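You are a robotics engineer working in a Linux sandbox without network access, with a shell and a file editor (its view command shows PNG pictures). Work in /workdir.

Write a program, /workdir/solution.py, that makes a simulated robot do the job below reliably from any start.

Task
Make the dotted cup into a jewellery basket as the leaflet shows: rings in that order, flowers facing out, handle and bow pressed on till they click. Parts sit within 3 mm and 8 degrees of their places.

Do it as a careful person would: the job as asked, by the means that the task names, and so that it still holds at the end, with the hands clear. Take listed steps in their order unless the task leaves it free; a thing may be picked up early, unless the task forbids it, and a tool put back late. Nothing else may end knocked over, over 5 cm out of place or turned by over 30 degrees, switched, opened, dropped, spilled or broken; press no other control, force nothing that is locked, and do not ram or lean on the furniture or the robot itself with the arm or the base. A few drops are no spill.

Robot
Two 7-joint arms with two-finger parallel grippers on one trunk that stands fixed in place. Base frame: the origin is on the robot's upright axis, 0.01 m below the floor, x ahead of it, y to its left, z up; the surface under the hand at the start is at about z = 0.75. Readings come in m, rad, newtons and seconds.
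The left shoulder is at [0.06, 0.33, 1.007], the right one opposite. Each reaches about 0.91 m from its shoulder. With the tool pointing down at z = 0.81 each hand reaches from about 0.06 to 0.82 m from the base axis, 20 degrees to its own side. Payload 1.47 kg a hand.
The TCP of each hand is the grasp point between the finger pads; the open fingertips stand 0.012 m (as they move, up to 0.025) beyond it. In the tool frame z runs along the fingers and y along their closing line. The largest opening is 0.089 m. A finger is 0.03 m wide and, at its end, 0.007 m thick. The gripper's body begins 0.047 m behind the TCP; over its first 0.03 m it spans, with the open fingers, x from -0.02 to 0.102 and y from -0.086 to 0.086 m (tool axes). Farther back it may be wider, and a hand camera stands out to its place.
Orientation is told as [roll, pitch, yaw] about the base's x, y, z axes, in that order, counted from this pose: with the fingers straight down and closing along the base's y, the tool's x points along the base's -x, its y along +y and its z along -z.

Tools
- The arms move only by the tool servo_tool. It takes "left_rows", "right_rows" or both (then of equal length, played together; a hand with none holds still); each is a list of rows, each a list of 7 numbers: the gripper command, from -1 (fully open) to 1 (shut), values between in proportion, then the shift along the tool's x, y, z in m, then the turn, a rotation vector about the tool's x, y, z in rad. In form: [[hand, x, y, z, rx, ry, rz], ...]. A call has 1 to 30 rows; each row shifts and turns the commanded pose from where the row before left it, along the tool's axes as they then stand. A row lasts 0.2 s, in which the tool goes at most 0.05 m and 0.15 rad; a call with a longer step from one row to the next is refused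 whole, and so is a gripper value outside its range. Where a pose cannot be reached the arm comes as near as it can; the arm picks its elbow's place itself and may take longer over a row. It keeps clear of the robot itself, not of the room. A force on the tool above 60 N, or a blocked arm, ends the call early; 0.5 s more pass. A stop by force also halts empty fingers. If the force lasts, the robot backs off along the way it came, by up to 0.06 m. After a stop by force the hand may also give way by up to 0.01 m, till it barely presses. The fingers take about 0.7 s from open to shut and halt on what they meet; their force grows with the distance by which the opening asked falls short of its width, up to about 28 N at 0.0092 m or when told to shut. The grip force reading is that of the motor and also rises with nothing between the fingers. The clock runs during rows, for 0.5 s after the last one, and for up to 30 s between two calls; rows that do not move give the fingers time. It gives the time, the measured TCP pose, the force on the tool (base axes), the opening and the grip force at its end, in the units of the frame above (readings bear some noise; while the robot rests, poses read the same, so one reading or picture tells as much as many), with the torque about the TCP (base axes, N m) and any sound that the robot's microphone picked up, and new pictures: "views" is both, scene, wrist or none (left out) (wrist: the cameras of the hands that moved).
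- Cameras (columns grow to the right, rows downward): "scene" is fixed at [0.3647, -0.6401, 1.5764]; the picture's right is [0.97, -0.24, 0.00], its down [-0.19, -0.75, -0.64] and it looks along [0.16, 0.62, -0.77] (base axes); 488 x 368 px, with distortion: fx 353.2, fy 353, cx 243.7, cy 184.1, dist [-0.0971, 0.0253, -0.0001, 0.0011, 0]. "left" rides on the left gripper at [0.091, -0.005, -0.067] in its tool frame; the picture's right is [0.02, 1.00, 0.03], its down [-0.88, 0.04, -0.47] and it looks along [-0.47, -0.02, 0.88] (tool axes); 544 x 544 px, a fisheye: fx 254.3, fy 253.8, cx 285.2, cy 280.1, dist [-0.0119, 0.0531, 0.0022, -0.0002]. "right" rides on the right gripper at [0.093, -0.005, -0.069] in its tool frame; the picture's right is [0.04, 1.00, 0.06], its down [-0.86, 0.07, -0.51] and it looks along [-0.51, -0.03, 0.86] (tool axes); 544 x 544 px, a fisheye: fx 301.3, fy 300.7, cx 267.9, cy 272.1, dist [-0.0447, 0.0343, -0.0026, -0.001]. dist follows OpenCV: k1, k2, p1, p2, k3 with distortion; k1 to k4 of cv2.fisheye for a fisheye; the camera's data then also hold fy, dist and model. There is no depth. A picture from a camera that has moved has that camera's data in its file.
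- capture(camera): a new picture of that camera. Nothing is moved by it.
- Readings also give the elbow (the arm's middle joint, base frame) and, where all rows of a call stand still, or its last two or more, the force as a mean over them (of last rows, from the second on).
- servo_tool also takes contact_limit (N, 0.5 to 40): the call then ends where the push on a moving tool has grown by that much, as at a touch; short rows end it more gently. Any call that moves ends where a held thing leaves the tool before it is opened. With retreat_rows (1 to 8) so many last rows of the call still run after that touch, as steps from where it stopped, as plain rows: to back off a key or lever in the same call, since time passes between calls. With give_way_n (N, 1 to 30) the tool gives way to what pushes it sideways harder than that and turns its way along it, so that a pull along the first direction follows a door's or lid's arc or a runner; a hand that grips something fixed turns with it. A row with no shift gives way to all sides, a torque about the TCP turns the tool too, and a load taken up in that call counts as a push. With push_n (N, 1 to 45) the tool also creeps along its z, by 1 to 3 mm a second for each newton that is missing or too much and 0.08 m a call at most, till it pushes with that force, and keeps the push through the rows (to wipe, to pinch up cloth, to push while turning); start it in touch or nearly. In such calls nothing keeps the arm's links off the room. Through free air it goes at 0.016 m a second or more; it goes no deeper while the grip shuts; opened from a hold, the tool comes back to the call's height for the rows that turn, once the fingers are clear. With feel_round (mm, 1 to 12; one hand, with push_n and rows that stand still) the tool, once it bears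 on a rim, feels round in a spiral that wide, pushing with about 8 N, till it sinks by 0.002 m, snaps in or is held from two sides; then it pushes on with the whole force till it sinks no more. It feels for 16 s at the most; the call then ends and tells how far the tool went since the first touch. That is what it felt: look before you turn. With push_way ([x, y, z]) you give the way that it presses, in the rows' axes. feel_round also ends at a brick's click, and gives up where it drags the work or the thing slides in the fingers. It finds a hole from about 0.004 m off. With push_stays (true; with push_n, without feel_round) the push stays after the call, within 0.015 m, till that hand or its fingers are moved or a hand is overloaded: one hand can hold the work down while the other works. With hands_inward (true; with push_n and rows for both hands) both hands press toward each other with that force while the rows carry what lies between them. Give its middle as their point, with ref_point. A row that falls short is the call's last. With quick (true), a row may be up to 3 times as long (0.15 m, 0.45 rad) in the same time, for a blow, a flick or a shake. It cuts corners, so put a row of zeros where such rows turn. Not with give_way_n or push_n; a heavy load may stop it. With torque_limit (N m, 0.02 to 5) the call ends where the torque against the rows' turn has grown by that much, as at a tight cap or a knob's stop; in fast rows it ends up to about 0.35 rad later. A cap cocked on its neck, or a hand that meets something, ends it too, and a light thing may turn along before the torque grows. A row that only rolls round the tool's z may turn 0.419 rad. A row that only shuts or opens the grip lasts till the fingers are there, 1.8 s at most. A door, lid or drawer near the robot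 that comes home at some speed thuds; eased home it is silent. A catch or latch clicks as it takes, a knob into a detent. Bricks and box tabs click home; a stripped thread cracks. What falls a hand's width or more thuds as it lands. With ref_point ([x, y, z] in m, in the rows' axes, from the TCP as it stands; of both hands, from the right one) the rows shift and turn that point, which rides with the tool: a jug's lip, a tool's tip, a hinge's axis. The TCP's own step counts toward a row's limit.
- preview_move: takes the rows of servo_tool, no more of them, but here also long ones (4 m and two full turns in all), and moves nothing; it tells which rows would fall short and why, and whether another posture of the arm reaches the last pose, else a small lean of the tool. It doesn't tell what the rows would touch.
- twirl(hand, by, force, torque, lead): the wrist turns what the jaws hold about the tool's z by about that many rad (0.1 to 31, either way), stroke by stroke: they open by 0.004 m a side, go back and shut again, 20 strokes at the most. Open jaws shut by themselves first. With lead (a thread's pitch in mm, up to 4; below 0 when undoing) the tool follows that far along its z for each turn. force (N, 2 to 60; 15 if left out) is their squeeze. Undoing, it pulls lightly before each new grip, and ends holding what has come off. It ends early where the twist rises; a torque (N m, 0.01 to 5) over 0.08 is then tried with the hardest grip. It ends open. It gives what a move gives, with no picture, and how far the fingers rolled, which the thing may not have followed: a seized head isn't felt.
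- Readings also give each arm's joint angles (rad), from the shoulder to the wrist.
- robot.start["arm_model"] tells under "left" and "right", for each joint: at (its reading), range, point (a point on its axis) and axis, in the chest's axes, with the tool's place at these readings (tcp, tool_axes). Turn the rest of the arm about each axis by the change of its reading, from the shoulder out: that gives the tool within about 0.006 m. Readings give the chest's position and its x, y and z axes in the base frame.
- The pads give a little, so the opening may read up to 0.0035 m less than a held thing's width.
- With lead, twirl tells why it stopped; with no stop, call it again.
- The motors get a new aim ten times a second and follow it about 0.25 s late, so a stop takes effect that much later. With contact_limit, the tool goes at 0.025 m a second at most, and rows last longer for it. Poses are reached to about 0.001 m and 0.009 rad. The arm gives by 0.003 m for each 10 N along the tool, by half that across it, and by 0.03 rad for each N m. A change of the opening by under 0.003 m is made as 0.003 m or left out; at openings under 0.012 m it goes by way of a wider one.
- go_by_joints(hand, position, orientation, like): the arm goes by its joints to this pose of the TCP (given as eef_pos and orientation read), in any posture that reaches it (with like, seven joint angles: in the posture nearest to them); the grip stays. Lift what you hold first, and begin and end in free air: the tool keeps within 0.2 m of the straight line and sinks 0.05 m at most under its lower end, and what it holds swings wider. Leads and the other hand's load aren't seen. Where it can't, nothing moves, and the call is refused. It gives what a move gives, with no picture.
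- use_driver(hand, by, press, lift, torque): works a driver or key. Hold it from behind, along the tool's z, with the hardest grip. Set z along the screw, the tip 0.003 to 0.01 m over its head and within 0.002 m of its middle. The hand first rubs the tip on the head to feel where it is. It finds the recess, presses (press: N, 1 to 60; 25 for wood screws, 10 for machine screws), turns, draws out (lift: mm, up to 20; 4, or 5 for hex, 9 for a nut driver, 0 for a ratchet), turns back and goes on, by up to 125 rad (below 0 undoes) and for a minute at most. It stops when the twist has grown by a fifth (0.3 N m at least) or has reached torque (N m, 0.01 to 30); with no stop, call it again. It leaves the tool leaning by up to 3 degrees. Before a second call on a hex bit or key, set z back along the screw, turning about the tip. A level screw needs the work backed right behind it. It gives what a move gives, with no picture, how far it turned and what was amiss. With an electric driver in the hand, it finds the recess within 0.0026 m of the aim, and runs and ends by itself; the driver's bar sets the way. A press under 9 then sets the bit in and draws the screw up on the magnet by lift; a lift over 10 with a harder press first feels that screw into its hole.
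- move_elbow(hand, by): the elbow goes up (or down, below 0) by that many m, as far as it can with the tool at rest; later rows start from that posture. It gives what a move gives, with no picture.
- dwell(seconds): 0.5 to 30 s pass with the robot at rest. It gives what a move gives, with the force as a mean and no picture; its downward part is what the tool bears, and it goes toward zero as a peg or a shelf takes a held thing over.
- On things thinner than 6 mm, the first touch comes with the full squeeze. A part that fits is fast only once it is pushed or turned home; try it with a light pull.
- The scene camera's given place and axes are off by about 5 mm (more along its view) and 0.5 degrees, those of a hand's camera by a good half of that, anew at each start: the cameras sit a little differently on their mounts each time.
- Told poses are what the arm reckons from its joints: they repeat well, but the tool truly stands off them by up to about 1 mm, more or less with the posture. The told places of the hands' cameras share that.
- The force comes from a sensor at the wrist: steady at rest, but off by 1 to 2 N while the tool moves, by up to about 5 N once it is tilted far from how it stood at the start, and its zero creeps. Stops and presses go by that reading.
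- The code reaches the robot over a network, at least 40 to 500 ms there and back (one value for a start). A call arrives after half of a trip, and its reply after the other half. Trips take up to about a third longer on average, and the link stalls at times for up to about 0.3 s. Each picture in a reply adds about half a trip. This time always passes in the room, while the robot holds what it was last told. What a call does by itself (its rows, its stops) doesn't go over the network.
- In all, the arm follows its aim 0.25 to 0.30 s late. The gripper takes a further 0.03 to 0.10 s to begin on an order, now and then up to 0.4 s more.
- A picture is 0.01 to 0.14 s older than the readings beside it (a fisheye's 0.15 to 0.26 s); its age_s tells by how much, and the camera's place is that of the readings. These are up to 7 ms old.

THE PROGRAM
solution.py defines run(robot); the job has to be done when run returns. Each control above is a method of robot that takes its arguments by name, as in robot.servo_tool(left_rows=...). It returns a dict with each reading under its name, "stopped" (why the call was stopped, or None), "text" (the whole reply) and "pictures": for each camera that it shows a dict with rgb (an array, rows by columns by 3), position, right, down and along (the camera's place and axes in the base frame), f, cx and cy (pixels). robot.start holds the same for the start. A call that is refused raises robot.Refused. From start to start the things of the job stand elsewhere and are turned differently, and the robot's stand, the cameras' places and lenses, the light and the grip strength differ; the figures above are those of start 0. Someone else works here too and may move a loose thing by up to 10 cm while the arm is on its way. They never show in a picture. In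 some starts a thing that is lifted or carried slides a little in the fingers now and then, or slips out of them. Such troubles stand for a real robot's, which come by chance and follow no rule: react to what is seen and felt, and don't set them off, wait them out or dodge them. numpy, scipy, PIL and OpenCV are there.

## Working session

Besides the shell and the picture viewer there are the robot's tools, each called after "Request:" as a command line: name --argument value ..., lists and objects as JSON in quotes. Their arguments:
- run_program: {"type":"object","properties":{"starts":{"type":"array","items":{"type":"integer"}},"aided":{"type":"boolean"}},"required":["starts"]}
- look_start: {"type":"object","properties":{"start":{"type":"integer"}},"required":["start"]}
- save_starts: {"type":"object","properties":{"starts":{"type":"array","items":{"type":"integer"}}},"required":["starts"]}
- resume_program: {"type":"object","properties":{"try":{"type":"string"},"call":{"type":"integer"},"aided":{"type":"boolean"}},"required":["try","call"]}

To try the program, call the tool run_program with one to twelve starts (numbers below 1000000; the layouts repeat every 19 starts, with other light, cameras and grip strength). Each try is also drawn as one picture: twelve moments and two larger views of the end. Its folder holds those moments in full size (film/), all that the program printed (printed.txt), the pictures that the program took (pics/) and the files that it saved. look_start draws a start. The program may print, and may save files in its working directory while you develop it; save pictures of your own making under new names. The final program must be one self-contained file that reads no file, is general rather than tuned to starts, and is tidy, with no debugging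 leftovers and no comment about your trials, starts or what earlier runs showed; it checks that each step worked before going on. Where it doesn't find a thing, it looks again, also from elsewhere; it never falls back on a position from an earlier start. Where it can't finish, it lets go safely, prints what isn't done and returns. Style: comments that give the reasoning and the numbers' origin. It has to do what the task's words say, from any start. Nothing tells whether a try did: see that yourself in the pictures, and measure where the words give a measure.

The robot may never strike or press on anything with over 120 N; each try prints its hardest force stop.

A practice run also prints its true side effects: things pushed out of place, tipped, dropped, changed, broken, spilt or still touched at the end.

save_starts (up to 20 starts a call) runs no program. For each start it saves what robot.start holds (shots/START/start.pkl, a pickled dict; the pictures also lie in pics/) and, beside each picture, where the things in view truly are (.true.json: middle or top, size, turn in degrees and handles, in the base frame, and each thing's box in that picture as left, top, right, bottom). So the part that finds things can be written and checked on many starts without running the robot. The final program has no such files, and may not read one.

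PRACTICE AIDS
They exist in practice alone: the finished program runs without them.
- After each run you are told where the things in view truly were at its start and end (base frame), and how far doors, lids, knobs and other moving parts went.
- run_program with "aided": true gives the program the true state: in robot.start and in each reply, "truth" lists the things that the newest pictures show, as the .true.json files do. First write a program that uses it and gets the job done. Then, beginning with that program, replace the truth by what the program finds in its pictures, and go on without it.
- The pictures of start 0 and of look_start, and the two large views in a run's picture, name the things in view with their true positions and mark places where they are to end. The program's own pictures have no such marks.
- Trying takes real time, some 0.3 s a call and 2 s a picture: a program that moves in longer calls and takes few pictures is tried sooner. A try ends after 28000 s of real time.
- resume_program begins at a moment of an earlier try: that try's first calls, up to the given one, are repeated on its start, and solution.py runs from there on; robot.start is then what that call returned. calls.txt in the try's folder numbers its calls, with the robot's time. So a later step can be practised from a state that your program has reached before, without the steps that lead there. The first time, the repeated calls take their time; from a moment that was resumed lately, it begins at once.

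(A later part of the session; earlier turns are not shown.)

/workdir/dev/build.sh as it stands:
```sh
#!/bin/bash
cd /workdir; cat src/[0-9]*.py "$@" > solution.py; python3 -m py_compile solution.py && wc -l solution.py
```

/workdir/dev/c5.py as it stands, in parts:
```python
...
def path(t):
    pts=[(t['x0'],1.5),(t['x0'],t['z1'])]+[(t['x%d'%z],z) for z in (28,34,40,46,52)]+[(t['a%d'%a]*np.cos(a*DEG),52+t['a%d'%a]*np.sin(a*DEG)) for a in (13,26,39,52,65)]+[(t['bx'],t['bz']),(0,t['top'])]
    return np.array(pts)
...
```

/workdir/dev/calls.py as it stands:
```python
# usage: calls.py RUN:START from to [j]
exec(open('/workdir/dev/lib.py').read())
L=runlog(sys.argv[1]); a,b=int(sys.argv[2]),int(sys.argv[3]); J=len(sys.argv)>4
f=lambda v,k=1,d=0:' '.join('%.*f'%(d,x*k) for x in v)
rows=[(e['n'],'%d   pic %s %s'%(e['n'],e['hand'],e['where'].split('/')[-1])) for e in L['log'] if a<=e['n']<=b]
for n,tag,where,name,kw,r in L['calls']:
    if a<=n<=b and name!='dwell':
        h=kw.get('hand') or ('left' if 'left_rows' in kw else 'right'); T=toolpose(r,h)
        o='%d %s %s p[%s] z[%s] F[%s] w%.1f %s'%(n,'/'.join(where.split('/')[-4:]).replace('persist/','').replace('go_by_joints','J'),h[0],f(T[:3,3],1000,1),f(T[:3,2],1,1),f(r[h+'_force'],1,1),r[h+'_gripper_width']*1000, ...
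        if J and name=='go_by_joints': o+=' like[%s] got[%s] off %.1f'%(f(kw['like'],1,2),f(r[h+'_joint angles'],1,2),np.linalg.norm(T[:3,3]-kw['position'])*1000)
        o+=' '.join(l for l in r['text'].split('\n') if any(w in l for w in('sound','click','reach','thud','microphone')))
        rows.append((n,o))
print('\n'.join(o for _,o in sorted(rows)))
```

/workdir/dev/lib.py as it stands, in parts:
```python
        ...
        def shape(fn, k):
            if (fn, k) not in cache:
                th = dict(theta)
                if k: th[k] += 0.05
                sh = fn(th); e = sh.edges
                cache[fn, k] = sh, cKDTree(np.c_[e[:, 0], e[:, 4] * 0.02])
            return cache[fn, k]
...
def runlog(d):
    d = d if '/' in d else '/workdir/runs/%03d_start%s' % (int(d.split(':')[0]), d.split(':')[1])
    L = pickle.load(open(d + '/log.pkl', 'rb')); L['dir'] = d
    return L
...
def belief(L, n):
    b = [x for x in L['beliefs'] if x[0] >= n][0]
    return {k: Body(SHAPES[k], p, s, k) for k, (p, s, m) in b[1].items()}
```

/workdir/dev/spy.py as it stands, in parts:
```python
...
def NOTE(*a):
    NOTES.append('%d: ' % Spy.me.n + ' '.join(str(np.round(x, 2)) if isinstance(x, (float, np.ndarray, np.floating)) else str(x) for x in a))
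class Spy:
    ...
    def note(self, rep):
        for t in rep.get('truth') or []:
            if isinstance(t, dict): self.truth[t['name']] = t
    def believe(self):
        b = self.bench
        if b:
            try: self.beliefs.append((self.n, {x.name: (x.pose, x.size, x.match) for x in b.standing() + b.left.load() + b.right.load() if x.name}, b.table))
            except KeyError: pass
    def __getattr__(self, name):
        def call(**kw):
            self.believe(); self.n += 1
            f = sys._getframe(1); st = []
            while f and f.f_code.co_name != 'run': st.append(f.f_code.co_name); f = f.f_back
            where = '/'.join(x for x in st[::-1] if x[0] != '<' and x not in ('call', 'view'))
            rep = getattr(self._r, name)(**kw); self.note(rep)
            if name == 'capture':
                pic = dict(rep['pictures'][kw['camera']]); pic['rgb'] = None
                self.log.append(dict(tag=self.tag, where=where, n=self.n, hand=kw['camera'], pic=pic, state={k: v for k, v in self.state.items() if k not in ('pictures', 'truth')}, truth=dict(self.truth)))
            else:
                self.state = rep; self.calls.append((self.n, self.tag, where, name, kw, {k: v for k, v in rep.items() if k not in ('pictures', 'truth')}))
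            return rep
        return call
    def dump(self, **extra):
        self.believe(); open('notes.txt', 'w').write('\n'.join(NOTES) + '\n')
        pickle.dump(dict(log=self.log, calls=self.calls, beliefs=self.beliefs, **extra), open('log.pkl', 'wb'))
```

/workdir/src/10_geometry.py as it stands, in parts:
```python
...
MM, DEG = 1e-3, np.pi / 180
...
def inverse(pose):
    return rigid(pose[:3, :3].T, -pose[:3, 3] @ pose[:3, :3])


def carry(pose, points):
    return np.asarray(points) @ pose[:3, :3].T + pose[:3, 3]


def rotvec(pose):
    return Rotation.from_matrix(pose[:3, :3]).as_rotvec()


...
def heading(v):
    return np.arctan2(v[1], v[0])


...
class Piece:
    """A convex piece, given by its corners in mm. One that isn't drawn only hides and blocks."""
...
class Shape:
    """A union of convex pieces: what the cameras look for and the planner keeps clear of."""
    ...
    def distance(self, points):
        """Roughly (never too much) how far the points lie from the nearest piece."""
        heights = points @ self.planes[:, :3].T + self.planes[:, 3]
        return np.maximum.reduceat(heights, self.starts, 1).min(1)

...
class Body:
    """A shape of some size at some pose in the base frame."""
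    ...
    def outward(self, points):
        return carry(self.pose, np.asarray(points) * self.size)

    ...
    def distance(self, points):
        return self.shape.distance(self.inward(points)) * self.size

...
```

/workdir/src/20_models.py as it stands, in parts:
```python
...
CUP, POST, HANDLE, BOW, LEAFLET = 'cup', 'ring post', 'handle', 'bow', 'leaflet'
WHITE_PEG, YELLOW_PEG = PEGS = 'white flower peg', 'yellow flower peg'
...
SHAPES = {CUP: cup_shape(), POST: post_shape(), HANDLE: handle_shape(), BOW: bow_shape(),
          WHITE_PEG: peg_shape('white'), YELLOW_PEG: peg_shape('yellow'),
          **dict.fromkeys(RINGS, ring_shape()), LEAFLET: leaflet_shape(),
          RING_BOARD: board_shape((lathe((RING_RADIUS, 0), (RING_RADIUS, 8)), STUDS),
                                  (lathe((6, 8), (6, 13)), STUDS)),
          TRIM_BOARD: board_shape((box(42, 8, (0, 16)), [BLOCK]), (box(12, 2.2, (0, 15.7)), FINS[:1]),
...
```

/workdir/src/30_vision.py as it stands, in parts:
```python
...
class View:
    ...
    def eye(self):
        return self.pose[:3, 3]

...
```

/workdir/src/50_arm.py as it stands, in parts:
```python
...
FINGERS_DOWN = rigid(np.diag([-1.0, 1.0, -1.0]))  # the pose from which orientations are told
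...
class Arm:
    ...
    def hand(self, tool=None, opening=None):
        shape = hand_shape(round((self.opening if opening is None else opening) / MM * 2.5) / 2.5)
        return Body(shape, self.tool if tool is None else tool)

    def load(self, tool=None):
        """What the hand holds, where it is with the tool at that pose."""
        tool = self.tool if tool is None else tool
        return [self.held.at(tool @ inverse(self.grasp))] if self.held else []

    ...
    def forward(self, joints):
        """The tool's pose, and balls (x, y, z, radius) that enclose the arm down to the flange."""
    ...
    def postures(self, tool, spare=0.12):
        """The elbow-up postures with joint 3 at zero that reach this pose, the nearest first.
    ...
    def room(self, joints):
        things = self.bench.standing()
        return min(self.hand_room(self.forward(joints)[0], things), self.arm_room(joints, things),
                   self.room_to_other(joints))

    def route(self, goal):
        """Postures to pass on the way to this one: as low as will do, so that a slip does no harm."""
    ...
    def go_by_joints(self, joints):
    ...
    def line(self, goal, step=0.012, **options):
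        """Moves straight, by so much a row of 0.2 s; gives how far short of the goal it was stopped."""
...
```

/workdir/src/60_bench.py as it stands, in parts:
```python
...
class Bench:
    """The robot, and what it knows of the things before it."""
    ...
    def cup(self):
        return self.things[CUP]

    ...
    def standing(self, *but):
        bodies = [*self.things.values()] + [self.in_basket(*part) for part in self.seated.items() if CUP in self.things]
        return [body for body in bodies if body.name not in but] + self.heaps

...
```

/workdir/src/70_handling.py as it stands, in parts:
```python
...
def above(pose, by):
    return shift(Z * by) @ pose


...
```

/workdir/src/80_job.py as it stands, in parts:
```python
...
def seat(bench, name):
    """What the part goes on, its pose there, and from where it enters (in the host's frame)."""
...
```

```bash
cd /workdir && cat dev/lib.py; ls; ls tries 2>/dev/null | tail -5; ls runs 2>/dev/null | tail
```

```text
import os; os.environ["OMP_NUM_THREADS"]=os.environ["OPENBLAS_NUM_THREADS"]="1"
import glob, sys, json, pickle, time
for _f in sorted(glob.glob('/workdir/src/[0-9]*.py')):
    exec(compile(open(_f).read().replace('    return shares\n', '    fit.last = dict(locals()); return shares\n').replace('        found = []\n', '        found = []; fit.seen = []\n').replace('                found.append((rows,', '                fit.seen.append((body, body.inward(points), pull @ body.pose[:3, :3] * body.size, view)); found.append((rows,'), _f, 'exec'))
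from PIL import Image, ImageDraw
sys.path.insert(0, '/workdir/dev')
from cam import load, tile, plane
np.set_printoptions(precision=4, suppress=True, linewidth=170)
def overlay(view, bodies, others=(), zoom=None, pad=14, label='', px=450, centre=None, draw=True):
    uvs = []
    for b in bodies:
        o = view.outline(b, [x for x in list(bodies) + list(others) if x is not b])
        uvs.append(o[1])
    allp = np.vstack([view.project(b.outward(b.shape.corners)) for b in (centre or bodies)])
    allp = np.clip(allp, 0, 543)
    lo, hi = allp.min(0) - pad, allp.max(0) + pad
    c = (lo + hi) / 2; half = max(hi - lo) / 2
    z = px / (2 * half)
    M = np.array([[z, 0, px / 2 - z * c[0]], [0, z, px / 2 - z * c[1]]])
    im = cv2.warpAffine(view.raw, M, (px, px), flags=cv2.INTER_CUBIC)
    im = Image.fromarray(im); d = ImageDraw.Draw(im)
    if draw:
        for uv, col in zip(uvs, itertools.cycle([(0, 255, 0), (255, 0, 255), (0, 255, 255), (0, 0, 255)])):
            for u, v in uv @ M[:, :2].T + M[:, 2]:
                d.rectangle([round(u), round(v), round(u) + (px > 300), round(v) + (px > 300)], fill=col)
    d.text((3, 3), label, fill=(0, 255, 0))
    return im
R0=np.diag([-1.,1,-1])
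def toolpose(st,h): return rigid(Rotation.from_euler('xyz',st[h+'_orientation']).as_matrix()@R0,st[h+'_eef_pos'])
def logview(e,fix=np.eye(4)):
    h=e['hand']
    return View(e['pic'],fix,[Body(hand_shape(round(e['state'][h+'_gripper_width']/MM,1)),toolpose(e['state'],h))])
def show(T): return '%s mm %s deg'%(np.round(T[:3,3]*1000,2),np.round(rotvec(T)/DEG,2))

from scipy.spatial import cKDTree
def refine(theta, cases, free=None, rounds=5, sigma=1.0, reaches=(2, 1.5, 1)):
    """cases: dict(views, loose, build={body: fn(theta)}, kw). Joint least squares over the model's numbers."""
    keys = list(free or theta); t0 = dict(theta)
    for it in range(rounds):
        H = np.eye(len(keys)) / sigma ** 2; g = np.array([(t0[k] - theta[k]) / sigma ** 2 for k in keys]); sc = []; rms = []
        cache = {}
        def shape(fn, k):
            if (fn, k) not in cache:
                th = dict(theta)
                if k: th[k] += 0.05
                sh = fn(th); e = sh.edges
                cache[fn, k] = sh, cKDTree(np.c_[e[:, 0], e[:, 4] * 0.02])
            return cache[fn, k]
        for c in cases:
            for b, fn in c['build'].items(): b.shape = shape(fn, None)[0]
            sc.append(fit(c['views'], c['loose'], reaches=reaches, **c.get('kw', {})).max())
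            L = fit.last; J = []
            for body, pts, pull, view in fit.seen:
                j = np.zeros((len(pts), len(keys)))
                if body in c['build']:
                    e0 = body.shape.edges; e0 = e0[cKDTree(e0[:, 0]).query(pts)[1]]
                    for i, k in enumerate(keys):
                        sh, tree = shape(c['build'][body], k)
                        e = sh.edges[tree.query(np.c_[e0[:, 0], e0[:, 4] * 0.02])[1]]
                        d = e[:, 0] - e0[:, 0]; t = unit(e[:, 1]); d -= t * (d * t).sum(1, keepdims=True)
                        d[np.linalg.norm(d, axis=1) > 0.25 * MM] = 0
                        j[:, i] = (d * pull).sum(1) / 0.05
                J.append(j)
            J = np.vstack(J); A = L['rows']; w = L['trust']; r = L['gaps'] - A @ L['step']
            K = np.linalg.solve((A.T * w) @ A + np.eye(A.shape[1]), (A.T * w) @ J)
            H += (J.T * w) @ J - ((J.T * w) @ A) @ K; g += J.T @ (w * r); rms.append(np.sqrt((w * r * r).sum() / w.sum()))
        d = np.linalg.solve(H, g)
        for k, x in zip(keys, d): theta[k] += float(np.clip(x, -0.7, 0.7))
    print('share %.3f rms %.3f' % (np.mean(sc), np.mean(rms)), ', '.join('%s=%.2f(%.2f)' % (k, theta[k], s) for k, s in zip(keys, np.sqrt(np.diag(np.linalg.inv(H))))))
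    return theta
def picview(f, fix, w=88.8):
    import os
    pic = load(f); h = 'left' if 'left' in os.path.basename(f) else 'right'
    s = int(f.split('_start')[1].split('/')[0]); st = pickle.load(open(f'/workdir/shots/{s}/start.pkl', 'rb'))
    mount = inverse(toolpose(st, h)) @ View(st['pictures'][h]).pose
    return View(pic, fix, [Body(hand_shape(w), View(pic).pose @ inverse(mount))])

RUNS = {int(d.split('start')[1]): d for d in sorted(glob.glob('/workdir/runs/01[01]_start*'))}
def loadrun(d):
    d = RUNS.get(d, d); L = pickle.load(open(d + '/log.pkl', 'rb'))
    for e in L['log']: e['pic']['rgb'] = cv2.imdecode(e['pic']['rgb'], 1)
    return L
def views_of(L, *tags):
    out = []
    for e in L['log']:
        if e['tag'] in tags:
            v = logview(e, L['fix'][e['hand']]); v.e = e; out.append(v)
    return out
TRUE = {CUP: 'basket body', POST: 'ring post', HANDLE: 'arched handle', BOW: 'white bow', WHITE_PEG: WHITE_PEG, YELLOW_PEG: YELLOW_PEG,
        'gold ring': 'wide gold ring', 'silver ring': 'wide silver ring', 'red stone ring': 'red stone ring', 'blue stone ring': 'blue stone ring'}
def loadfixed(s):
    L = loadrun(s); L['fix'] = pickle.load(open('/workdir/tmp/fixes.pkl', 'rb'))[s]
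    t = [e for e in L['log'] if e['tag'] == 'survey'][-1]['truth']; L['truth'] = t
    L['table'] = t['basket body']['foot_top_z'][0]; L['size'] = t['trim board']['size'][1] / 0.26
    return L
def pmap(f, xs):
    import multiprocessing as mp
    cv2.setNumThreads(1)
    with mp.get_context('fork').Pool(2) as p: return p.map(f, xs, 1)
def truebody(n, t, size, table):
    b = Body(SHAPES[n], turn(Z * t['yaw'] * DEG) @ turn(X * t['tilt'] * DEG) @ turn(Z * np.pi * (n in (*PEGS, BOW))), 1 if n == LEAFLET else size, n)
    b.pose = shift(np.r_[t['centre'][:2], max(t['foot_top_z'][0], table)] - np.r_[b.middle[:2], b.bottom]) @ b.pose
    return b
def fakebench(s):
    L = loadfixed(s)
    class R: start = pickle.load(open('/workdir/shots/0/start.pkl', 'rb'))
    b = Bench(R); b.readings = dict(R.start, **[e for e in L['log'] if e['tag'] == 'home'][-1]['state']); b.table, b.size = L['table'], L['size']
    for n, m in {**TRUE, LEAFLET: 'jewellery basket leaflet', RING_BOARD: RING_BOARD, TRIM_BOARD: TRIM_BOARD}.items():
        b.things[n] = truebody(n, L['truth'][m], b.size, b.table)
    for n in (POST, BOW, *PEGS, *RINGS):
        x = b.things[n]; h = x.bottom - b.table
        if abs(L['truth'][TRUE[n]]['tilt'] - 99) > 3: x.pose = shift(Z * (min(np.array([0, 5, 13]) * MM * b.size, key=lambda k: abs(k - h)) - h)) @ x.pose
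        else: x.pose = shift(Z * 0.003) @ x.pose
    return b
def setarm(b, a, q):
    T = a.forward(q)[0]; b.readings[a.name + '_joint angles'] = q; b.readings[a.name + '_eef_pos'] = T[:3, 3]
    b.readings[a.name + '_orientation'] = Rotation.from_matrix((T @ FINGERS_DOWN)[:3, :3]).as_euler('xyz')
def runlog(d):
    d = d if '/' in d else '/workdir/runs/%03d_start%s' % (int(d.split(':')[0]), d.split(':')[1])
    L = pickle.load(open(d + '/log.pkl', 'rb')); L['dir'] = d
    return L
def runview(L, e):
    e['pic']['rgb'] = np.array(Image.open('%s/pics/%03d_%s.png' % (L['dir'], e['n'], e['hand'])).convert('RGB'))
    v = logview(e, L['fix'][e['hand']]); o = 'left' if e['hand'] == 'right' else 'right'
    v.screens.append(Body(hand_shape(round(e['state'][o + '_gripper_width'] / MM, 1)), toolpose(e['state'], o))); v.e = e
    return v
def belief(L, n):
    b = [x for x in L['beliefs'] if x[0] >= n][0]
    return {k: Body(SHAPES[k], p, s, k) for k, (p, s, m) in b[1].items()}
__pycache__
dev
pics
runs
shots
solution.py
src
start0
tmp
011_start15
011_start16
011_start17
011_start18
011_start19
011_start22
011_start24
012_start13
013_start13
013_start4
```

```bash
cd /workdir && ls runs/013_start4 && ls runs/013_start4/pics | grep png | tr '\n' ' ' && cat runs/013_start4/printed.txt | cut -c1-300 | head -20 && cat runs/013_start4/notes.txt | cut -c1-220 && head -30 runs/013_start4/calls.txt | cut -c1-150; grep -n -i refus runs/013_start4/calls.txt | cut -c1-300
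```

```text
calls.txt
film
film.png
log.pkl
notes.txt
pics
printed.txt
solution.py
000_left.png 000_right.png 000_scene.png 009_left.png 013_left.png 016_left.png 020_left.png 023_left.png 028_left.png 033_left.png 036_left.png 043_right.png 046_right.png 050_right.png 053_right.png 057_right.png 062_right.png 066_right.png 070_right.png 078_right.png 082_right.png 085_right.png 089_right.png 094_right.png 098_right.png 103_right.png 111_right.png 116_right.png 130_left.png 136_left.png 140_left.png 143_left.png 147_left.png 153_right.png 157_right.png 160_right.png 163_right.png 167_right.png 171_left.png 174_left.png 179_left.png 183_left.png 188_left.png 195_left.png 206_left.png 207_right.png 210_left.png 211_right.png 214_left.png 215_right.png 226_left.png 227_right.png 231_left.png 235_left.png 240_left.png 246_left.png 250_left.png 257_left.png 264_left.png 265_right.png 268_left.png 269_right.png 272_left.png 273_right.png 283_left.png 284_right.png 292_right.png 295_right.png 299_right.png 305_right.png 309_right.png 316_right.png 325_right.png 337_right.png 342_right.png 346_right.png 351_right.png 356_right.png 363_right.png setback: go_by_joints was refused: it found no way there; nothing moved
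setback: go_by_joints was refused: it found no way there; nothing moved
setback: the right arm did not get through
Traceback (most recent call last):
  File "solution.py", line 1643, in run
    spy.tag = name; persist(b, install, name)
                    ~~~~~~~^^^^^^^^^^^^^^^^^^
  File "solution.py", line 1589, in persist
    raise Setback('gave up')
<run_path>.Setback: gave up
483.7 327 61.265866487
60: {'leafle': np.float64(0.97), 'cup': np.float64(0.63), 'ring b': np.float64(0.81), 'trim b': np.float64(0.81), 'ring p': np.float64(0.89), 'handle': np.float64(0.86), 'gold r': np.float64(0.79), 'silver': np.float64(0
67: ['gold ring', 'blue stone ring', 'red stone ring', 'silver ring']
141: 1.08 748.96
177: align ring post 0.86 [  6.83   1.16 -18.72] [0.3  0.21 0.  ]
181: align ring post 0.83 [ 0.28 -0.26  0.48] [0.34 0.23 0.  ]
185: align ring post 0.84 [ 0.05 -0.35  0.3 ] [-0.18  0.05  0.  ]
189: touch ring post left 2.58 F [-0.1  0.1  0.5] w 14.7 stopped in row 12 (left hand): the force on the tool changed by as much as was asked; the commanded pose now lies on the row's line, as far along as the tool got [
196: seated ring post 0.88 [0.18 0.13 4.85] [ 0.12 -0.47  0.  ]
231: align gold ring 0.79 [ -0.88  -0.62 -18.06] [-0.57  0.38  0.  ]
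235: align gold ring 0.72 [1.29 0.29 0.17] [-0.67 -0.95  0.01]
239: align gold ring 0.71 [0.18 0.23 0.37] [ 0.12 -0.67 -0.  ]
242: touch gold ring left 0.21 F [-0.1  0.1 -0.1] w 23.7 None []
249: seated gold ring 0.85 [0.87 0.44 9.07] [-1.57  0.72  0.35]
1 3.5 s go_by_joints
2 6.8 s go_by_joints
3 10.3 s go_by_joints
4 13.7 s go_by_joints
5 16.9 s go_by_joints
6 18.0 s dwell
7 18.1 s capture
8 19.5 s servo_tool
9 20.6 s dwell
10 20.7 s capture
11 22.0 s servo_tool
12 23.1 s dwell
13 23.2 s capture
14 24.6 s servo_tool
15 25.6 s dwell
16 25.7 s capture
17 28.3 s go_by_joints
18 29.4 s dwell
19 29.5 s capture
20 32.0 s go_by_joints
21 33.7 s go_by_joints
22 34.8 s dwell
23 34.9 s capture
24 36.5 s go_by_joints
25 38.0 s go_by_joints
26 39.0 s dwell
27 39.1 s capture
28 41.7 s go_by_joints
29 42.8 s dwell
30 42.9 s capture
```

```bash
cd /workdir && tail -3 runs/013_start4/calls.txt; python3 - <<'E'
import re
s=open('dev/lib.py').read()
s=s.replace("""    e['pic']['rgb'] = np.array(Image.open('%s/pics/%03d_%s.png' % (L['dir'], e['n'], e['hand'])).convert('RGB'))
""","""    fs = [f for f in sorted(glob.glob(L['dir'] + '/pics/*.png'), key=lambda f: int(os.path.basename(f).split('_')[0])) if int(os.path.basename(f).split('_')[0])]
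    fs = fs[len(fs) - len(L['log']):]; f = fs[[x is e for x in L['log']].index(True)]; assert e['hand'] in f
    e['pic']['rgb'] = np.array(Image.open(f).convert('RGB'))
""")
open('dev/lib.py','w').write(s)
E
python3 dev/calls.py 13:4 250 327 j | cut -c1-250
```

```text
323 481.1 s servo_tool
324 482.8 s go_by_joints
325 483.7 s go_by_joints
250 close_ups/park/travel/J l p[413.1 204.2 947.8] z[0.0 0.0 -1.0] F[0.0 0.3 0.4] w88.8  like[0.34 -0.30 0.01 2.41 -0.01 1.03 1.16] got[0.34 -0.30 0.01 2.41 -0.01 1.03 1.17] off 0.4
251 close_ups/park/travel/J l p[330.1 360.3 999.9] z[0.0 -0.0 -1.0] F[0.0 0.4 0.4] w88.8  like[-0.11 -0.73 0.00 2.56 0.00 1.31 2.03] got[-0.13 -0.73 0.01 2.56 0.01 1.30 2.02] off 0.3
252 close_ups/look_at/travel/J r p[394.9 -99.2 831.6] z[-0.1 0.8 -0.5] F[-0.4 0.4 -0.4] w88.8  like[0.16 0.16 0.00 2.51 1.33 1.07 -2.73] got[0.15 0.16 0.01 2.51 1.33 1.06 -2.72] off 0.2
253 close_ups/look_at/travel/J r p[407.2 -202.1 805.8] z[-0.2 0.5 -0.9] F[-0.4 0.1 -0.6] w88.8  like[0.11 0.12 0.00 2.44 0.65 0.90 -2.83] got[0.16 0.12 -0.05 2.44 0.66 0.90 -2.84] off 0.4
254 close_ups/look_at/travel/J r p[480.7 -305.0 833.1] z[-0.0 -0.0 -1.0] F[-0.5 0.2 -0.4] w88.8  like[0.07 0.07 0.00 2.37 -0.04 0.73 -2.93] got[0.17 0.08 -0.10 2.37 -0.02 0.73 -2.94] off 0.3
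256   pic right close_ups
257 close_ups/look_at/travel/J r p[449.5 -263.0 843.7] z[0.3 -0.5 -0.8] F[-0.4 0.2 -0.4] w88.8  like[0.44 -0.02 0.00 2.53 -0.93 0.83 -1.77] got[0.39 -0.01 0.04 2.52 -0.93 0.83 -1.76] off 0.6
259   pic right close_ups
260 close_ups/look_at/travel/J r p[531.2 -263.5 851.9] z[0.6 -0.1 -0.8] F[-0.4 0.0 -0.3] w88.8  like[0.01 0.06 0.02 2.48 -1.55 0.10 -1.92] got[0.18 0.06 -0.15 2.48 -1.52 0.10 -1.95] off 0.6
261 close_ups/look_at/travel/J r p[428.3 -291.2 852.4] z[0.3 0.4 -0.9] F[-0.4 0.1 -0.5] w88.8  like[-0.37 0.13 0.00 2.43 -2.17 -0.62 -2.08] got[-0.35 0.12 -0.02 2.44 -2.16 -0.62 -2.08] off 0.9
263   pic right close_ups
264 take/go/travel/J r p[435.4 -298.9 840.1] z[0.2 0.6 -0.8] F[-0.3 0.2 -0.3] w88.8  like[-0.41 0.39 -0.01 2.20 -2.27 -0.87 -0.79] got[-0.40 0.39 -0.02 2.20 -2.26 -0.87 -0.80] off 0.4
265 take/go/travel/J r p[428.0 -318.5 823.1] z[-0.0 0.7 -0.7] F[-0.1 0.5 -0.3] w88.8  like[-0.47 0.65 0.00 1.96 -2.37 -1.11 0.49] got[-0.45 0.65 -0.03 1.97 -2.35 -1.12 0.48] off 0.2
266 install/take/jaws r p[428.1 -318.2 823.2] z[-0.0 0.7 -0.7] F[-0.4 0.4 -0.3] w18.3 
268   pic right take
269 install/take/line r p[427.3 -318.6 823.5] z[-0.0 0.7 -0.7] F[-0.1 0.2 -0.3] w18.3 
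270 install/take/line r p[427.1 -318.5 797.8] z[-0.0 0.7 -0.7] F[-0.4 0.4 -0.5] w18.3 
272   pic right take
273 install/take/line r p[427.0 -318.4 798.0] z[-0.0 0.7 -0.7] F[-0.4 0.4 -0.3] w18.3 
274 install/take/line r p[427.7 -318.4 782.7] z[-0.0 0.7 -0.7] F[-0.4 0.1 -0.3] w18.3 
275 install/take/jaws r p[427.7 -318.4 783.1] z[-0.0 0.7 -0.7] F[-0.5 0.4 0.8] w8.7 
276 install/take/line r p[428.1 -318.5 799.0] z[-0.0 0.7 -0.7] F[-0.6 0.4 -0.5] w8.7 
277 install/take/rise/line r p[428.1 -318.4 823.5] z[-0.0 0.7 -0.7] F[-0.2 0.2 -0.5] w8.7 
279   pic right take
280 install/bring/rise/line r p[428.0 -318.9 847.4] z[-0.0 0.7 -0.7] F[-0.4 0.5 -0.4] w8.7 
281 bring/go/travel/J r p[428.2 -318.0 948.2] z[-0.0 0.7 -0.7] F[-0.1 0.1 -0.3] w8.7  like[-0.44 0.41 0.00 1.90 -2.43 -1.33 0.72] got[-0.41 0.40 -0.03 1.91 -2.42 -1.33 0.72] off 0.6
282 bring/go/travel/J r p[687.2 -251.1 979.9] z[0.7 0.4 -0.6] F[-0.4 0.0 -0.4] w8.7  like[-0.18 0.41 0.00 1.82 -1.72 -0.54 0.69] got[-0.16 0.41 -0.02 1.81 -1.72 -0.55 0.70] off 0.2
284 bring/go/travel/J r p[687.3 -251.2 1009.0] z[0.7 0.4 -0.6] F[0.0 0.1 -0.4] w8.7  like[-0.17 0.39 0.00 1.71 -1.92 -0.56 0.93] got[-0.16 0.39 -0.01 1.72 -1.91 -0.57 0.92] off 0.4
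285 bring/go/travel/J r p[378.9 -218.3 819.1] z[-0.0 0.7 -0.7] F[-0.6 0.4 -0.3] w8.7  like[-0.29 0.46 0.00 2.33 -2.17 -0.91 0.42] got[-0.28 0.46 -0.01 2.33 -2.16 -0.91 0.42] off 1.1
287   pic right set_down
288 clear_hands/set_down/line r p[379.3 -219.8 784.6] z[-0.0 0.7 -0.7] F[-0.6 0.3 -0.3] w8.7 
289 clear_hands/set_down/line r p[379.4 -219.8 779.8] z[-0.0 0.7 -0.7] F[-0.3 0.3 0.2] w8.7 stopped in row 9 (right hand): the force on the tool changed by as much as was asked; the commanded pose now lies on the row's line, as far along as the tool 
290 clear_hands/set_down/let_go/jaws r p[379.3 -219.8 779.8] z[-0.0 0.7 -0.7] F[-0.5 0.5 0.0] w18.9 
291 clear_hands/set_down/let_go/line r p[379.6 -220.1 795.8] z[-0.0 0.7 -0.7] F[-0.3 0.3 -0.5] w18.9 
292 set_down/let_go/rise/line r p[378.9 -219.7 835.7] z[-0.0 0.7 -0.7] F[-0.3 0.3 -0.5] w18.9 
293 clear_hands/park/travel/J r p[574.6 -330.3 916.2] z[0.7 0.0 -0.7] F[-0.5 -0.1 -0.3] w18.9  like[-0.23 0.05 -0.01 2.40 -1.44 -0.21 0.95] got[-0.22 0.05 -0.03 2.41 -1.44 -0.21 0.94] off 0.9
294 clear_hands/park/travel/J r p[511.4 -454.5 1004.4] z[0.4 -0.4 -0.8] F[-0.4 0.5 -0.4] w18.9  like[-0.17 -0.34 -0.01 2.48 -0.72 0.55 1.49] got[-0.19 -0.34 0.01 2.48 -0.71 0.55 1.49] off 0.7
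295 clear_hands/park/travel/J r p[329.8 -359.6 999.4] z[0.0 -0.0 -1.0] F[-0.5 0.0 -0.4] w18.9  like[-0.11 -0.73 0.00 2.56 0.00 1.31 2.03] got[-0.15 -0.73 0.03 2.56 0.02 1.30 2.02] off 0.7
296 clear_hands/park/open_up/jaws r p[330.1 -359.5 999.7] z[0.0 0.0 -1.0] F[-0.4 0.1 -0.3] w88.8 
297 close_ups/look_at/travel/J r p[376.5 -131.9 829.8] z[0.2 -0.1 -1.0] F[-0.1 -0.1 -0.1] w88.8  like[0.64 -0.11 0.00 2.64 -0.43 0.58 2.71] got[0.60 -0.11 0.04 2.63 -0.42 0.58 2.70] off 0.5
299   pic right close_ups
300 close_ups/look_at/travel/J r p[381.3 -155.0 836.0] z[0.3 -0.3 -0.9] F[-0.4 0.0 -0.4] w88.8  like[0.64 -0.13 0.02 2.64 -0.66 0.68 0.54] got[0.68 -0.13 -0.02 2.63 -0.66 0.68 0.54] off 0.1
301 close_ups/look_at/travel/J r p[396.1 -176.6 852.0] z[0.4 -0.4 -0.8] F[-0.4 0.0 -0.4] w88.8  like[0.68 -0.15 0.00 2.64 -0.90 0.78 -1.62] got[0.75 -0.15 -0.06 2.63 -0.91 0.79 -1.61] off 0.6
303   pic right close_ups
304 close_ups/look_at/travel/J r p[464.5 -156.7 856.1] z[0.6 0.1 -0.8] F[-0.4 -0.1 -0.5] w88.8  like[0.32 -0.06 -0.03 2.61 -1.50 0.09 -1.97] got[0.34 -0.06 -0.06 2.60 -1.51 0.09 -1.96] off 0.5
305 close_ups/look_at/travel/J r p[376.0 -190.5 855.8] z[0.2 0.5 -0.9] F[-0.6 -0.1 0.1] w88.8  like[-0.11 0.02 0.00 2.58 -2.10 -0.60 -2.33] got[0.14 0.02 -0.26 2.58 -2.09 -0.60 -2.34] off 0.5
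307   pic right close_ups
308 take/go/travel/J r p[378.6 -206.8 831.1] z[0.1 0.6 -0.8] F[-0.4 0.0 -0.1] w88.8  like[-0.09 0.25 -0.13 2.46 -2.12 -0.77 -0.98] got[-0.07 0.26 -0.14 2.45 -2.11 -0.77 -0.98] off 0.5
309 take/go/travel/J r p[380.3 -219.9 817.9] z[0.0 0.7 -0.7] F[-0.4 0.5 -0.4] w88.8  like[-0.32 0.48 0.00 2.33 -2.14 -0.93 0.38] got[-0.30 0.48 -0.01 2.33 -2.14 -0.93 0.38] off 0.6
310 install/take/jaws r p[380.2 -219.9 817.9] z[0.0 0.7 -0.7] F[-0.4 0.4 -0.3] w18.0 
312   pic right take
313 install/take/line r p[379.2 -220.4 817.7] z[-0.0 0.7 -0.7] F[-0.5 0.3 -0.4] w17.7 
314 install/take/line r p[379.2 -220.1 792.4] z[-0.0 0.7 -0.7] F[-0.4 0.1 -0.3] w17.7 
316   pic right take
317 install/take/line r p[379.3 -219.9 792.6] z[-0.0 0.7 -0.7] F[-0.4 0.1 -0.2] w17.7 
318 install/take/line r p[380.1 -219.5 779.0] z[-0.0 0.7 -0.7] F[-0.5 0.2 -0.2] w17.7 
319 install/take/jaws r p[380.3 -219.6 778.1] z[-0.0 0.7 -0.7] F[-0.6 0.3 -0.3] w8.7 
320 install/take/line r p[379.8 -219.4 794.8] z[-0.0 0.7 -0.7] F[-0.5 0.2 -0.5] w8.7 
321 install/take/rise/line r p[379.5 -220.3 819.3] z[-0.0 0.7 -0.7] F[-0.5 0.4 -0.4] w8.7 
323   pic right take
324 install/bring/rise/line r p[379.6 -220.0 847.6] z[-0.0 0.7 -0.7] F[-0.4 0.3 -0.4] w8.7 
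325 bring/go/travel/J r p[378.9 -219.6 947.5] z[-0.0 0.7 -0.7] F[-0.3 0.6 -0.4] w8.7  like[-0.27 0.17 0.00 2.24 -2.31 -1.16 0.76] got[-0.21 0.17 -0.05 2.24 -2.30 -1.17 0.75] off 0.5
327 bring/go/travel/J r p[379.4 -219.7 947.8] z[-0.0 0.7 -0.7] F[-0.4 0.1 -1.6] w0.0 stopped (right hand): the held thing left the tool; the commanded pose is now the measured one like[-0.29 0.47 0.00 2.31 -2.18 -0.92 0.44] got[-0.21 0.17 -0.06 2.24 
```

```bash
cd /workdir && cat >> dev/lib.py <<'E'
def benchat(L, n):
    class R: start = pickle.load(open('/workdir/shots/0/start.pkl', 'rb'))
    b = Bench(R); b.readings = dict(R.start, **[c for c in L['calls'] if c[0] <= n][-1][5]); B = belief(L, n)
    b.table = [x for x in L['beliefs'] if x[0] >= n][0][2]; b.size = [x for k, x in B.items() if k != LEAFLET][0].size; b.things = dict(B)
    for a in b.arms:
        a.aim = a.tool; a.fix = L['fix'][a.name]
        for k, x in B.items():
            if a.opening < 0.05 and k not in (LEAFLET, *BOARDS) and x.distance(carry(a.tool, [Z * 0.018]))[0] < 0.004 and b.readings[a.name + '_finger_force'] > 8:
                a.held, a.grasp, a.width = b.things.pop(k), inverse(x.pose) @ a.tool, a.opening; break
    for k, x in list(b.things.items()):
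        if k != CUP and CUP in b.things and np.linalg.norm((x.middle - b.cup.middle)[:2]) < 0.05: b.seated[k] = inverse(b.cup.pose) @ b.things.pop(k).pose
    return b
E
cat > tmp/t.py <<'E'
exec(open('/workdir/dev/lib.py').read())
L=runlog('13:4')
for n in (280,324):
    b=benchat(L,n); a=b.right; print(a.held.name, list(b.seated), b.things[LEAFLET].pose[:3,3], heading(b.things[LEAFLET].pose[:3,1])/DEG)
    h,pose,entry=seat(b,WHITE_PEG); goal=b.cup.pose@pose@a.grasp
    print('goal',goal[:3,3],goal[:3,2],goal[:3,0])
    for q in a.postures(above(goal,entry[2]+0.02)):
        print('q',q); way=a.route(q)
        if way is None: continue
        for p,r in zip([a.joints]+way,way):
            legs=int(np.ceil((np.abs(r - p) / (0.8, 0.8, 0.8, 0.8, 1, 1, 2.5)).max() + 1e-6))
            for s in np.arange(1,legs+1)/legs:
                j=p+s*(r-p); T=a.forward(j)[0]; print('   ',j.round(2),T[:3,3].round(3),T[:3,2].round(2),round(a.room(j),3), round(b.things[LEAFLET].distance(a.hand(T).outward(a.hand(T).shape.corners)).min(),3))
E
python3 tmp/t.py
```

```text
Traceback (most recent call last):
  File "/workdir/tmp/t.py", line 4, in <module>
    b=benchat(L,n); a=b.right; print(a.held.name, list(b.seated), b.things[LEAFLET].pose[:3,3], heading(b.things[LEAFLET].pose[:3,1])/DEG)
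                                     ^^^^^^^^^^^
AttributeError: 'NoneType' object has no attribute 'name'
```

```bash
cd /workdir && sed -i 's/\[Z \* 0.018\]))\[0\] < 0.004/[Z * 0.018]))[0] < 0.012/' dev/lib.py && python3 tmp/t.py
```

```text
white flower peg ['ring post', 'gold ring'] [ 0.8451 -0.0884  0.7492] -7.296807374191782
goal [0.3584 0.0003 0.8238] [-0.6897 -0.0101 -0.7241] [ 0.7241 -0.0094 -0.6896]
q [0.6162 0.5343 0.     1.6796 0.4011 1.5917 0.4901]
    [-0.44  0.41  0.    1.9  -2.43 -1.33  0.72] [ 0.428 -0.318  0.948] [-0.01  0.71 -0.71] 0.025 0.377
    [-0.18  0.41  0.    1.82 -1.72 -0.54  0.69] [ 0.687 -0.251  0.98 ] [ 0.71  0.39 -0.58] 0.025 0.202
    [ 0.08  0.42  0.    1.73 -1.01  0.24  0.65] [ 0.774 -0.26   1.   ] [ 0.76 -0.14 -0.63] 0.025 0.139
    [ 0.34  0.42  0.    1.64 -0.3   1.03  0.61] [ 0.641 -0.177  0.924] [ 0.15 -0.22 -0.96] 0.025 0.214
    [0.6  0.43 0.   1.56 0.41 1.81 0.57] [0.358 0.    0.963] [-0.69 -0.01 -0.72] 0.025 0.398
    [0.62 0.53 0.   1.68 0.4  1.59 0.49] [0.358 0.    0.863] [-0.69 -0.01 -0.72] 0.022 0.348
white flower peg ['ring post', 'gold ring'] [ 0.8451 -0.0884  0.7492] -7.296807374191782
goal [ 0.3587 -0.0006  0.8241] [-0.6845  0.0042 -0.729 ] [ 0.729   0.0046 -0.6845]
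q [0.6118 0.5208 0.     1.6982 0.4078 1.5755 0.471 ]
    [-0.27  0.17  0.    2.24 -2.31 -1.16  0.76] [ 0.379 -0.22   0.947] [-0.01  0.71 -0.71] 0.025 0.429
    [ 0.02  0.25  0.    2.02 -1.4  -0.18  0.69] [ 0.682 -0.199  0.985] [ 0.77  0.19 -0.61] 0.025 0.215
    [ 0.31  0.33  0.    1.79 -0.49  0.81  0.62] [ 0.659 -0.2    0.939] [ 0.34 -0.25 -0.9 ] 0.025 0.212
    [0.6  0.41 0.   1.57 0.41 1.79 0.56] [ 0.359 -0.001  0.964] [-0.68  0.   -0.73] 0.025 0.398
    [0.61 0.52 0.   1.7  0.41 1.58 0.47] [ 0.359 -0.001  0.864] [-0.68  0.   -0.73] 0.022 0.348
```

```bash
cd /workdir && python3 - <<'E'
s=open('dev/spy.py').read()
s=s.replace("""            try: self.beliefs.append((self.n, {x.name: (x.pose, x.size, x.match) for x in b.standing() + b.left.load() + b.right.load() if x.name}, b.table))
""","""            try: self.beliefs.append((self.n, {x.name: (x.pose, x.size, x.match) for x in b.standing() + b.left.load() + b.right.load() if x.name}, b.table, freeze(b)))
""")
s=s.replace("""            rep = getattr(self._r, name)(**kw); self.note(rep)
""","""            try: rep = getattr(self._r, name)(**kw); self.note(rep)
            except self.Refused as e:
                self.n -= 1; NOTE('REFUSED', where, name, str(e), {k: np.round(v, 2).tolist() for k, v in kw.items() if k in ('like', 'position')}); raise
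""")
s=s.replace("""            else:
                self.state = rep;""","""            elif name != 'preview_move':
                self.state = rep;""")
s+='''
def freeze(b):
    body = lambda x: x and (x.name, x.pose, x.size, x.match)
    return dict(things={k: body(x) for k, x in b.things.items()}, seated=dict(b.seated), table=b.table, size=b.size, heaps=[h.shape.corners for h in b.heaps],
                arms={a.name: dict(aim=a.aim, command=a.command, held=body(a.held), grasp=a.grasp, width=a.width, fix=a.fix) for a in b.arms})
def thaw(b, S):
    def body(t):
        if t: x = Body(SHAPES[t[0]], t[1], t[2], t[0]); x.match = t[3]; return x
    b.things = {k: body(t) for k, t in S['things'].items()}; b.seated = dict(S['seated']); b.table, b.size = S['table'], S['size']; b.surveys = 1
    b.heaps = [Body(Shape([Piece(c / MM)], gap=0.02), np.eye(4)) for c in S['heaps']]
    for a in b.arms:
        a.__dict__.update(S['arms'][a.name]); a.held = body(a.held); a.finger_views = [None]
    return b
def restore(robot):
    import base64
    n, S, state = pickle.loads(base64.b64decode(STATE))
    pics = {h: robot.capture(camera=h)['pictures'][h] for h in ('left', 'right')}
    spy = Spy(robot); spy.start = spy.state = dict(state, pictures=pics); spy.n = n + 2
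    spy.bench = thaw(Bench(spy), S)
    return spy, spy.bench
def session(robot, body):
    if 'STATE' in globals(): spy, b = restore(robot)
    else: spy = Spy(robot); b = spy.bench = Bench(spy)
    try: body(b)
    except Exception: traceback.print_exc(limit=-3)
    print(spy.state['time'], spy.n, round(time.process_time()))
    spy.dump(fix={a.name: a.fix for a in b.arms})
'''
open('dev/spy.py','w').write(s)
s=open('dev/lib.py').read()
s=s.replace("""[-1][5]); B = belief(L, n)
""","""[-1][5]); B = belief(L, n)
    S = [x for x in L['beliefs'] if x[0] >= n][0]
    if len(S) > 3: return thaw(b, S[3])
""")
s+="exec(open('/workdir/dev/spy.py').read())\ndef NOTE(*a): print(*[np.round(x, 2) if isinstance(x, (float, np.ndarray, np.floating)) else x for x in a])\n"
open('dev/lib.py','w').write(s)
E
cat > dev/resume.py <<'E'
# usage: resume.py RUN:START n extra.py
exec(open('/workdir/dev/lib.py').read())
import base64
L=runlog(sys.argv[1]); n=int(sys.argv[2]); b=benchat(L,n)
state=[c for c in L['calls'] if c[0]<=n][-1][5]
open('/workdir/tmp/state.py','w').write('STATE = %r\n'%base64.b64encode(pickle.dumps((n,freeze(b),state))))
print(list(b.things), list(b.seated), [a.held and a.held.name for a in b.arms])
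os.system('/workdir/dev/build.sh dev/spy.py tmp/state.py '+sys.argv[3])
E
cat > dev/e8.py <<'E'
def run(robot):
    def body(b):
        a = b.right; q0 = a.joints
        def tr(label, q, like=True):
            tool = a.forward(q)[0]; ang = Rotation.from_matrix((tool @ FINGERS_DOWN)[:3, :3]).as_euler('xyz')
            try:
                r = b.call('go_by_joints', hand='right', position=tool[:3, 3].tolist(), orientation=ang.tolist(), **({'like': q.tolist()} if like else {}))
                NOTE(label, q, 'ok', a.joints, r['stopped'], a.opening); a.go_by_joints(q0)
            except Setback as e: NOTE(label, q, 'NO', str(e)[26:])
        q = np.array([0.08, 0.42, 0, 1.73, -1.01, 0.24, 0.65]); d = q - q0
        for s in (1, 0.5, 0.75, 1.25, 1.5, 2): tr('share %g' % s, q0 + s * d)
        tr('nolike', q, False)
        T = a.forward(q)[0]; D = inverse(a.tool) @ T
        NOTE(robot.preview_move(right_rows=[[1, *D[:3, 3], *rotvec(D)]])['text'][:500])
        NOTE('rows'); a.aim = a.tool
        for s in np.arange(1, 9) / 4:
            short = a.line(a.forward(q0 + s * d)[0], 0.03); NOTE(s, short, a.joints, q0 + s * d)
    session(robot, body)
E
python3 dev/resume.py 13:4 282 dev/e8.py; sed -n 280,284p runs/013_start4/calls.txt
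```

```text
1673 solution.py
['leaflet', 'ring board', 'trim board', 'handle', 'silver ring', 'red stone ring', 'blue stone ring', 'bow', 'yellow flower peg', 'cup'] ['ring post', 'gold ring'] [None, 'white flower peg']
280 415.8 s servo_tool
281 417.3 s go_by_joints
282 419.2 s go_by_joints
283 420.6 s go_by_joints
284 422.2 s go_by_joints
```

Request:
resume_program --try "013_start4" --call 282

```text
start 4: the program ran to its end; ended at 434 s after 19 calls; force stops 0; side effects: none; picture: runs/014_start4/film.png
truly, at the start (base frame, m): basket body middle [0.712, -0.04, 0.776], turned -84.0 degrees; ring post middle [0.688, 0.332, 0.78], turned -58.0 degrees; wide gold ring middle [0.629, 0.25, 0.766], turned -105.0 degrees; blue stone ring middle [0.7, 0.22, 0.766], turned 91.0 degrees; red stone ring middle [0.599, 0.18, 0.766], turned -51.0 degrees; wide silver ring middle [0.668, 0.15, 0.766], turned 160.0 degrees; white flower peg middle [0.427, -0.299, 0.76], turned 2.0 degrees; yellow flower peg middle [0.581, -0.403, 0.76], turned -62.0 degrees; arched handle middle [0.62, -0.263, 0.806], turned -109.0 degrees; white bow middle [0.572, -0.239, 0.76], turned 27.0 degrees; trim board middle [0.578, -0.294, 0.763], turned -109.0 degrees; ring board middle [0.708, 0.215, 0.758], turned -114.0 degrees
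truly, at the end (base frame, m): basket body middle [0.38, 0.0, 0.776], turned -90.0 degrees; ring post middle [0.38, 0.0, 0.78], turned -101.0 degrees; wide gold ring middle [0.629, 0.25, 0.766], turned -105.0 degrees; red stone ring middle [0.599, 0.18, 0.766], turned -51.0 degrees; wide silver ring middle [0.668, 0.15, 0.766], turned 160.0 degrees; white flower peg middle [0.783, -0.479, 0.755], turned 23.0 degrees; yellow flower peg middle [0.581, -0.403, 0.76], turned -62.0 degrees; arched handle middle [0.62, -0.263, 0.806], turned -109.0 degrees; white bow middle [0.572, -0.239, 0.76], turned 27.0 degrees; trim board middle [0.578, -0.294, 0.763], turned -109.0 degrees; jewellery basket leaflet middle [0.941, -0.101, 0.881], turned -97.0 degrees
434.0 294 1
```

```bash
cd /workdir && cut -c1-330 runs/014_start4/notes.txt; python3 dev/calls.py 14:4 283 300 | cut -c1-200
```

```text
284: REFUSED session/body/tr go_by_joints it found no way there; nothing moved {'position': [0.77, -0.26, 1.0], 'like': [0.08, 0.42, 0.0, 1.73, -1.01, 0.24, 0.65]}
284: share 1 [ 0.08  0.42  0.    1.73 -1.01  0.24  0.65] NO it found no way there; nothing moved
285: share 0.5 [-0.04  0.42 -0.01  1.77 -1.37 -0.15  0.67] ok [-0.02  0.41 -0.03  1.78 -1.35 -0.16  0.66] None 0.01
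286: REFUSED session/body/tr go_by_joints it found no way there; nothing moved {'position': [0.77, -0.26, 1.0], 'like': [0.02, 0.42, -0.0, 1.75, -1.19, 0.04, 0.66]}
286: share 0.75 [ 0.02  0.42 -0.    1.75 -1.19  0.04  0.66] NO it found no way there; nothing moved
286: REFUSED session/body/tr go_by_joints it found no way there; nothing moved {'position': [0.76, -0.25, 0.98], 'like': [0.14, 0.42, 0.0, 1.71, -0.83, 0.44, 0.64]}
286: share 1.25 [ 0.14  0.42  0.    1.71 -0.83  0.44  0.64] NO it found no way there; nothing moved
286: REFUSED session/body/tr go_by_joints it found no way there; nothing moved {'position': [0.73, -0.24, 0.96], 'like': [0.2, 0.42, 0.01, 1.69, -0.65, 0.63, 0.63]}
286: share 1.5 [ 0.2   0.42  0.01  1.69 -0.65  0.63  0.63] NO it found no way there; nothing moved
286: REFUSED session/body/tr go_by_joints it found no way there; nothing moved {'position': [0.64, -0.18, 0.92], 'like': [0.32, 0.43, 0.02, 1.65, -0.3, 1.02, 0.6]}
286: share 2 [ 0.32  0.43  0.02  1.65 -0.3   1.02  0.6 ] NO it found no way there; nothing moved
286: REFUSED session/body/tr go_by_joints it found no way there; nothing moved {'position': [0.77, -0.26, 1.0]}
286: nolike [ 0.08  0.42  0.    1.73 -1.01  0.24  0.65] NO it found no way there; nothing moved
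286: every row is in reach
286: rows
287: 0.25 0.0 [-0.1   0.42 -0.02  1.76 -1.63 -0.35  0.77] [-0.1   0.41 -0.01  1.79 -1.55 -0.35  0.68]
288: 0.5 0.0 [ 0.28  0.48 -0.42  1.59 -1.84 -0.3   1.3 ] [-0.04  0.42 -0.01  1.77 -1.37 -0.15  0.67]
289: 0.75 0.0 [ 0.66  0.75 -1.    1.34 -2.   -0.5   1.95] [ 0.02  0.42 -0.    1.75 -1.19  0.04  0.66]
290: 1.0 0.0 [ 0.7   1.   -1.28  1.07 -2.07 -0.75  2.45] [ 0.08  0.42  0.    1.73 -1.01  0.24  0.65]
291: 1.25 0.0 [ 0.58  1.17 -1.4   0.72 -2.1  -1.02  2.84] [ 0.14  0.42  0.    1.71 -0.83  0.44  0.64]
292: 1.5 0.02 [ 0.47  1.24 -1.52  0.48 -2.   -1.18  3.  ] [ 0.2   0.42  0.01  1.69 -0.65  0.63  0.63]
293: 1.75 0.06 [ 0.48  1.28 -1.67  0.48 -1.86 -1.26  3.02] [ 0.26  0.43  0.01  1.67 -0.47  0.83  0.62]
294: 2.0 0.11 [ 0.46  1.3  -1.75  0.44 -1.78 -1.33  3.07] [ 0.32  0.43  0.02  1.65 -0.3   1.02  0.6 ]
285 session/body/tr r p[758.3 -254.6 1003.5] z[0.8 0.1 -0.5] F[-0.2 0.4 -0.6] w8.7 
286 session/body/tr/J r p[687.9 -251.6 980.1] z[0.7 0.4 -0.6] F[-0.3 -0.2 -0.1] w8.7 
287 session/body/line r p[728.7 -250.8 993.3] z[0.8 0.3 -0.6] F[-0.2 0.3 -0.5] w88.8 heard: thud
288 session/body/line r p[757.7 -254.9 1002.7] z[0.8 0.1 -0.6] F[-0.5 0.0 -0.6] w88.8 
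289 session/body/line r p[772.9 -258.6 1003.6] z[0.8 -0.0 -0.6] F[-0.3 0.0 -0.4] w88.8 
290 session/body/line r p[772.9 -259.3 995.4] z[0.8 -0.1 -0.6] F[-0.3 0.1 -0.2] w88.8 
291 session/body/line r p[759.0 -253.7 977.7] z[0.7 -0.2 -0.7] F[-0.3 -0.2 -0.5] w88.8 
292 session/body/line r p[748.3 -248.0 969.8] z[0.6 -0.2 -0.8] F[-0.3 0.1 -1.0] w88.8 right hand out of reach, approached as far as the arm can: row 2 (row 2: the arm is stretched; short by 0.005 m an
293 session/body/line r p[736.8 -242.2 963.9] z[0.6 -0.2 -0.8] F[-0.3 0.1 -0.5] w88.8 right hand out of reach, approached as far as the arm can: row 2 (row 2: the arm is stretched; short by 0.011 m an
294 session/body/line r p[724.3 -235.4 958.5] z[0.5 -0.2 -0.8] F[-0.9 0.3 -0.5] w88.8 right hand out of reach, approached as far as the arm can: row 2 (row 2: joint 7 at its end (1 is at the shoulder)
```

```bash
cd /workdir && sed -i 's/a.held, a.grasp, a.width = b.things.pop(k), inverse(x.pose) @ a.tool, a.opening; break/a.held, a.grasp, a.width = b.things.pop(k), inverse(x.pose) @ a.tool, a.opening; a.command = 1; break/' dev/lib.py && cat > dev/e8.py <<'E'
def run(robot):
    def body(b):
        a = b.right
        def tr(label, q, back=True):
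            q0 = a.joints; q = np.array(q, float)
            tool = a.forward(q)[0]; ang = Rotation.from_matrix((tool @ FINGERS_DOWN)[:3, :3]).as_euler('xyz')
            d = b.things[LEAFLET].distance(tool[None, :3, 3])[0]
            try:
                r = b.call('go_by_joints', hand='right', position=tool[:3, 3].tolist(), orientation=ang.tolist(), like=q.tolist())
                NOTE(label, 'ok', tool[:3, 3], d, a.joints, r['stopped'], a.opening * 1000)
                if back: a.go_by_joints(q0)
            except Setback as e: NOTE(label, 'NO', tool[:3, 3], d, q)
        tr('flipped, nearer leaflet', [0.3, 0.42, 0, 1.77, -1.37, -0.15, 0.67])
        tr('flipped, nearer leaflet', [0.3, 0.42, 0, 1.77, -1.72, -0.54, 0.67])
        tr('flipped, farther out', [-0.1, 0.6, 0, 1.5, -1.72, -0.54, 0.67])
        tr('away', [-0.8, 0.2, 0, 2.0, -1.72, -0.54, 0.69], False)
        tr('flip there', [-0.6, 0.2, 0, 2.0, -1.01, 0.24, 0.65])
        tr('flip there 2', [-0.6, 0.2, 0, 2.0, -0.3, 1.0, 0.65])
        tr('in', [-0.2, -0.3, 0, 2.4, -1.72, -0.54, 0.69], False)
        tr('flip in', [0, -0.3, 0, 2.4, -1.01, 0.24, 0.65])
        tr('flip in 2', [0.1, -0.3, 0, 2.3, -0.3, 1.0, 0.65])
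    session(robot, body)
E
python3 dev/resume.py 13:4 282 dev/e8.py
```

```text
1677 solution.py
['leaflet', 'ring board', 'trim board', 'handle', 'silver ring', 'red stone ring', 'blue stone ring', 'bow', 'yellow flower peg', 'cup'] ['ring post', 'gold ring'] [None, 'white flower peg']
```

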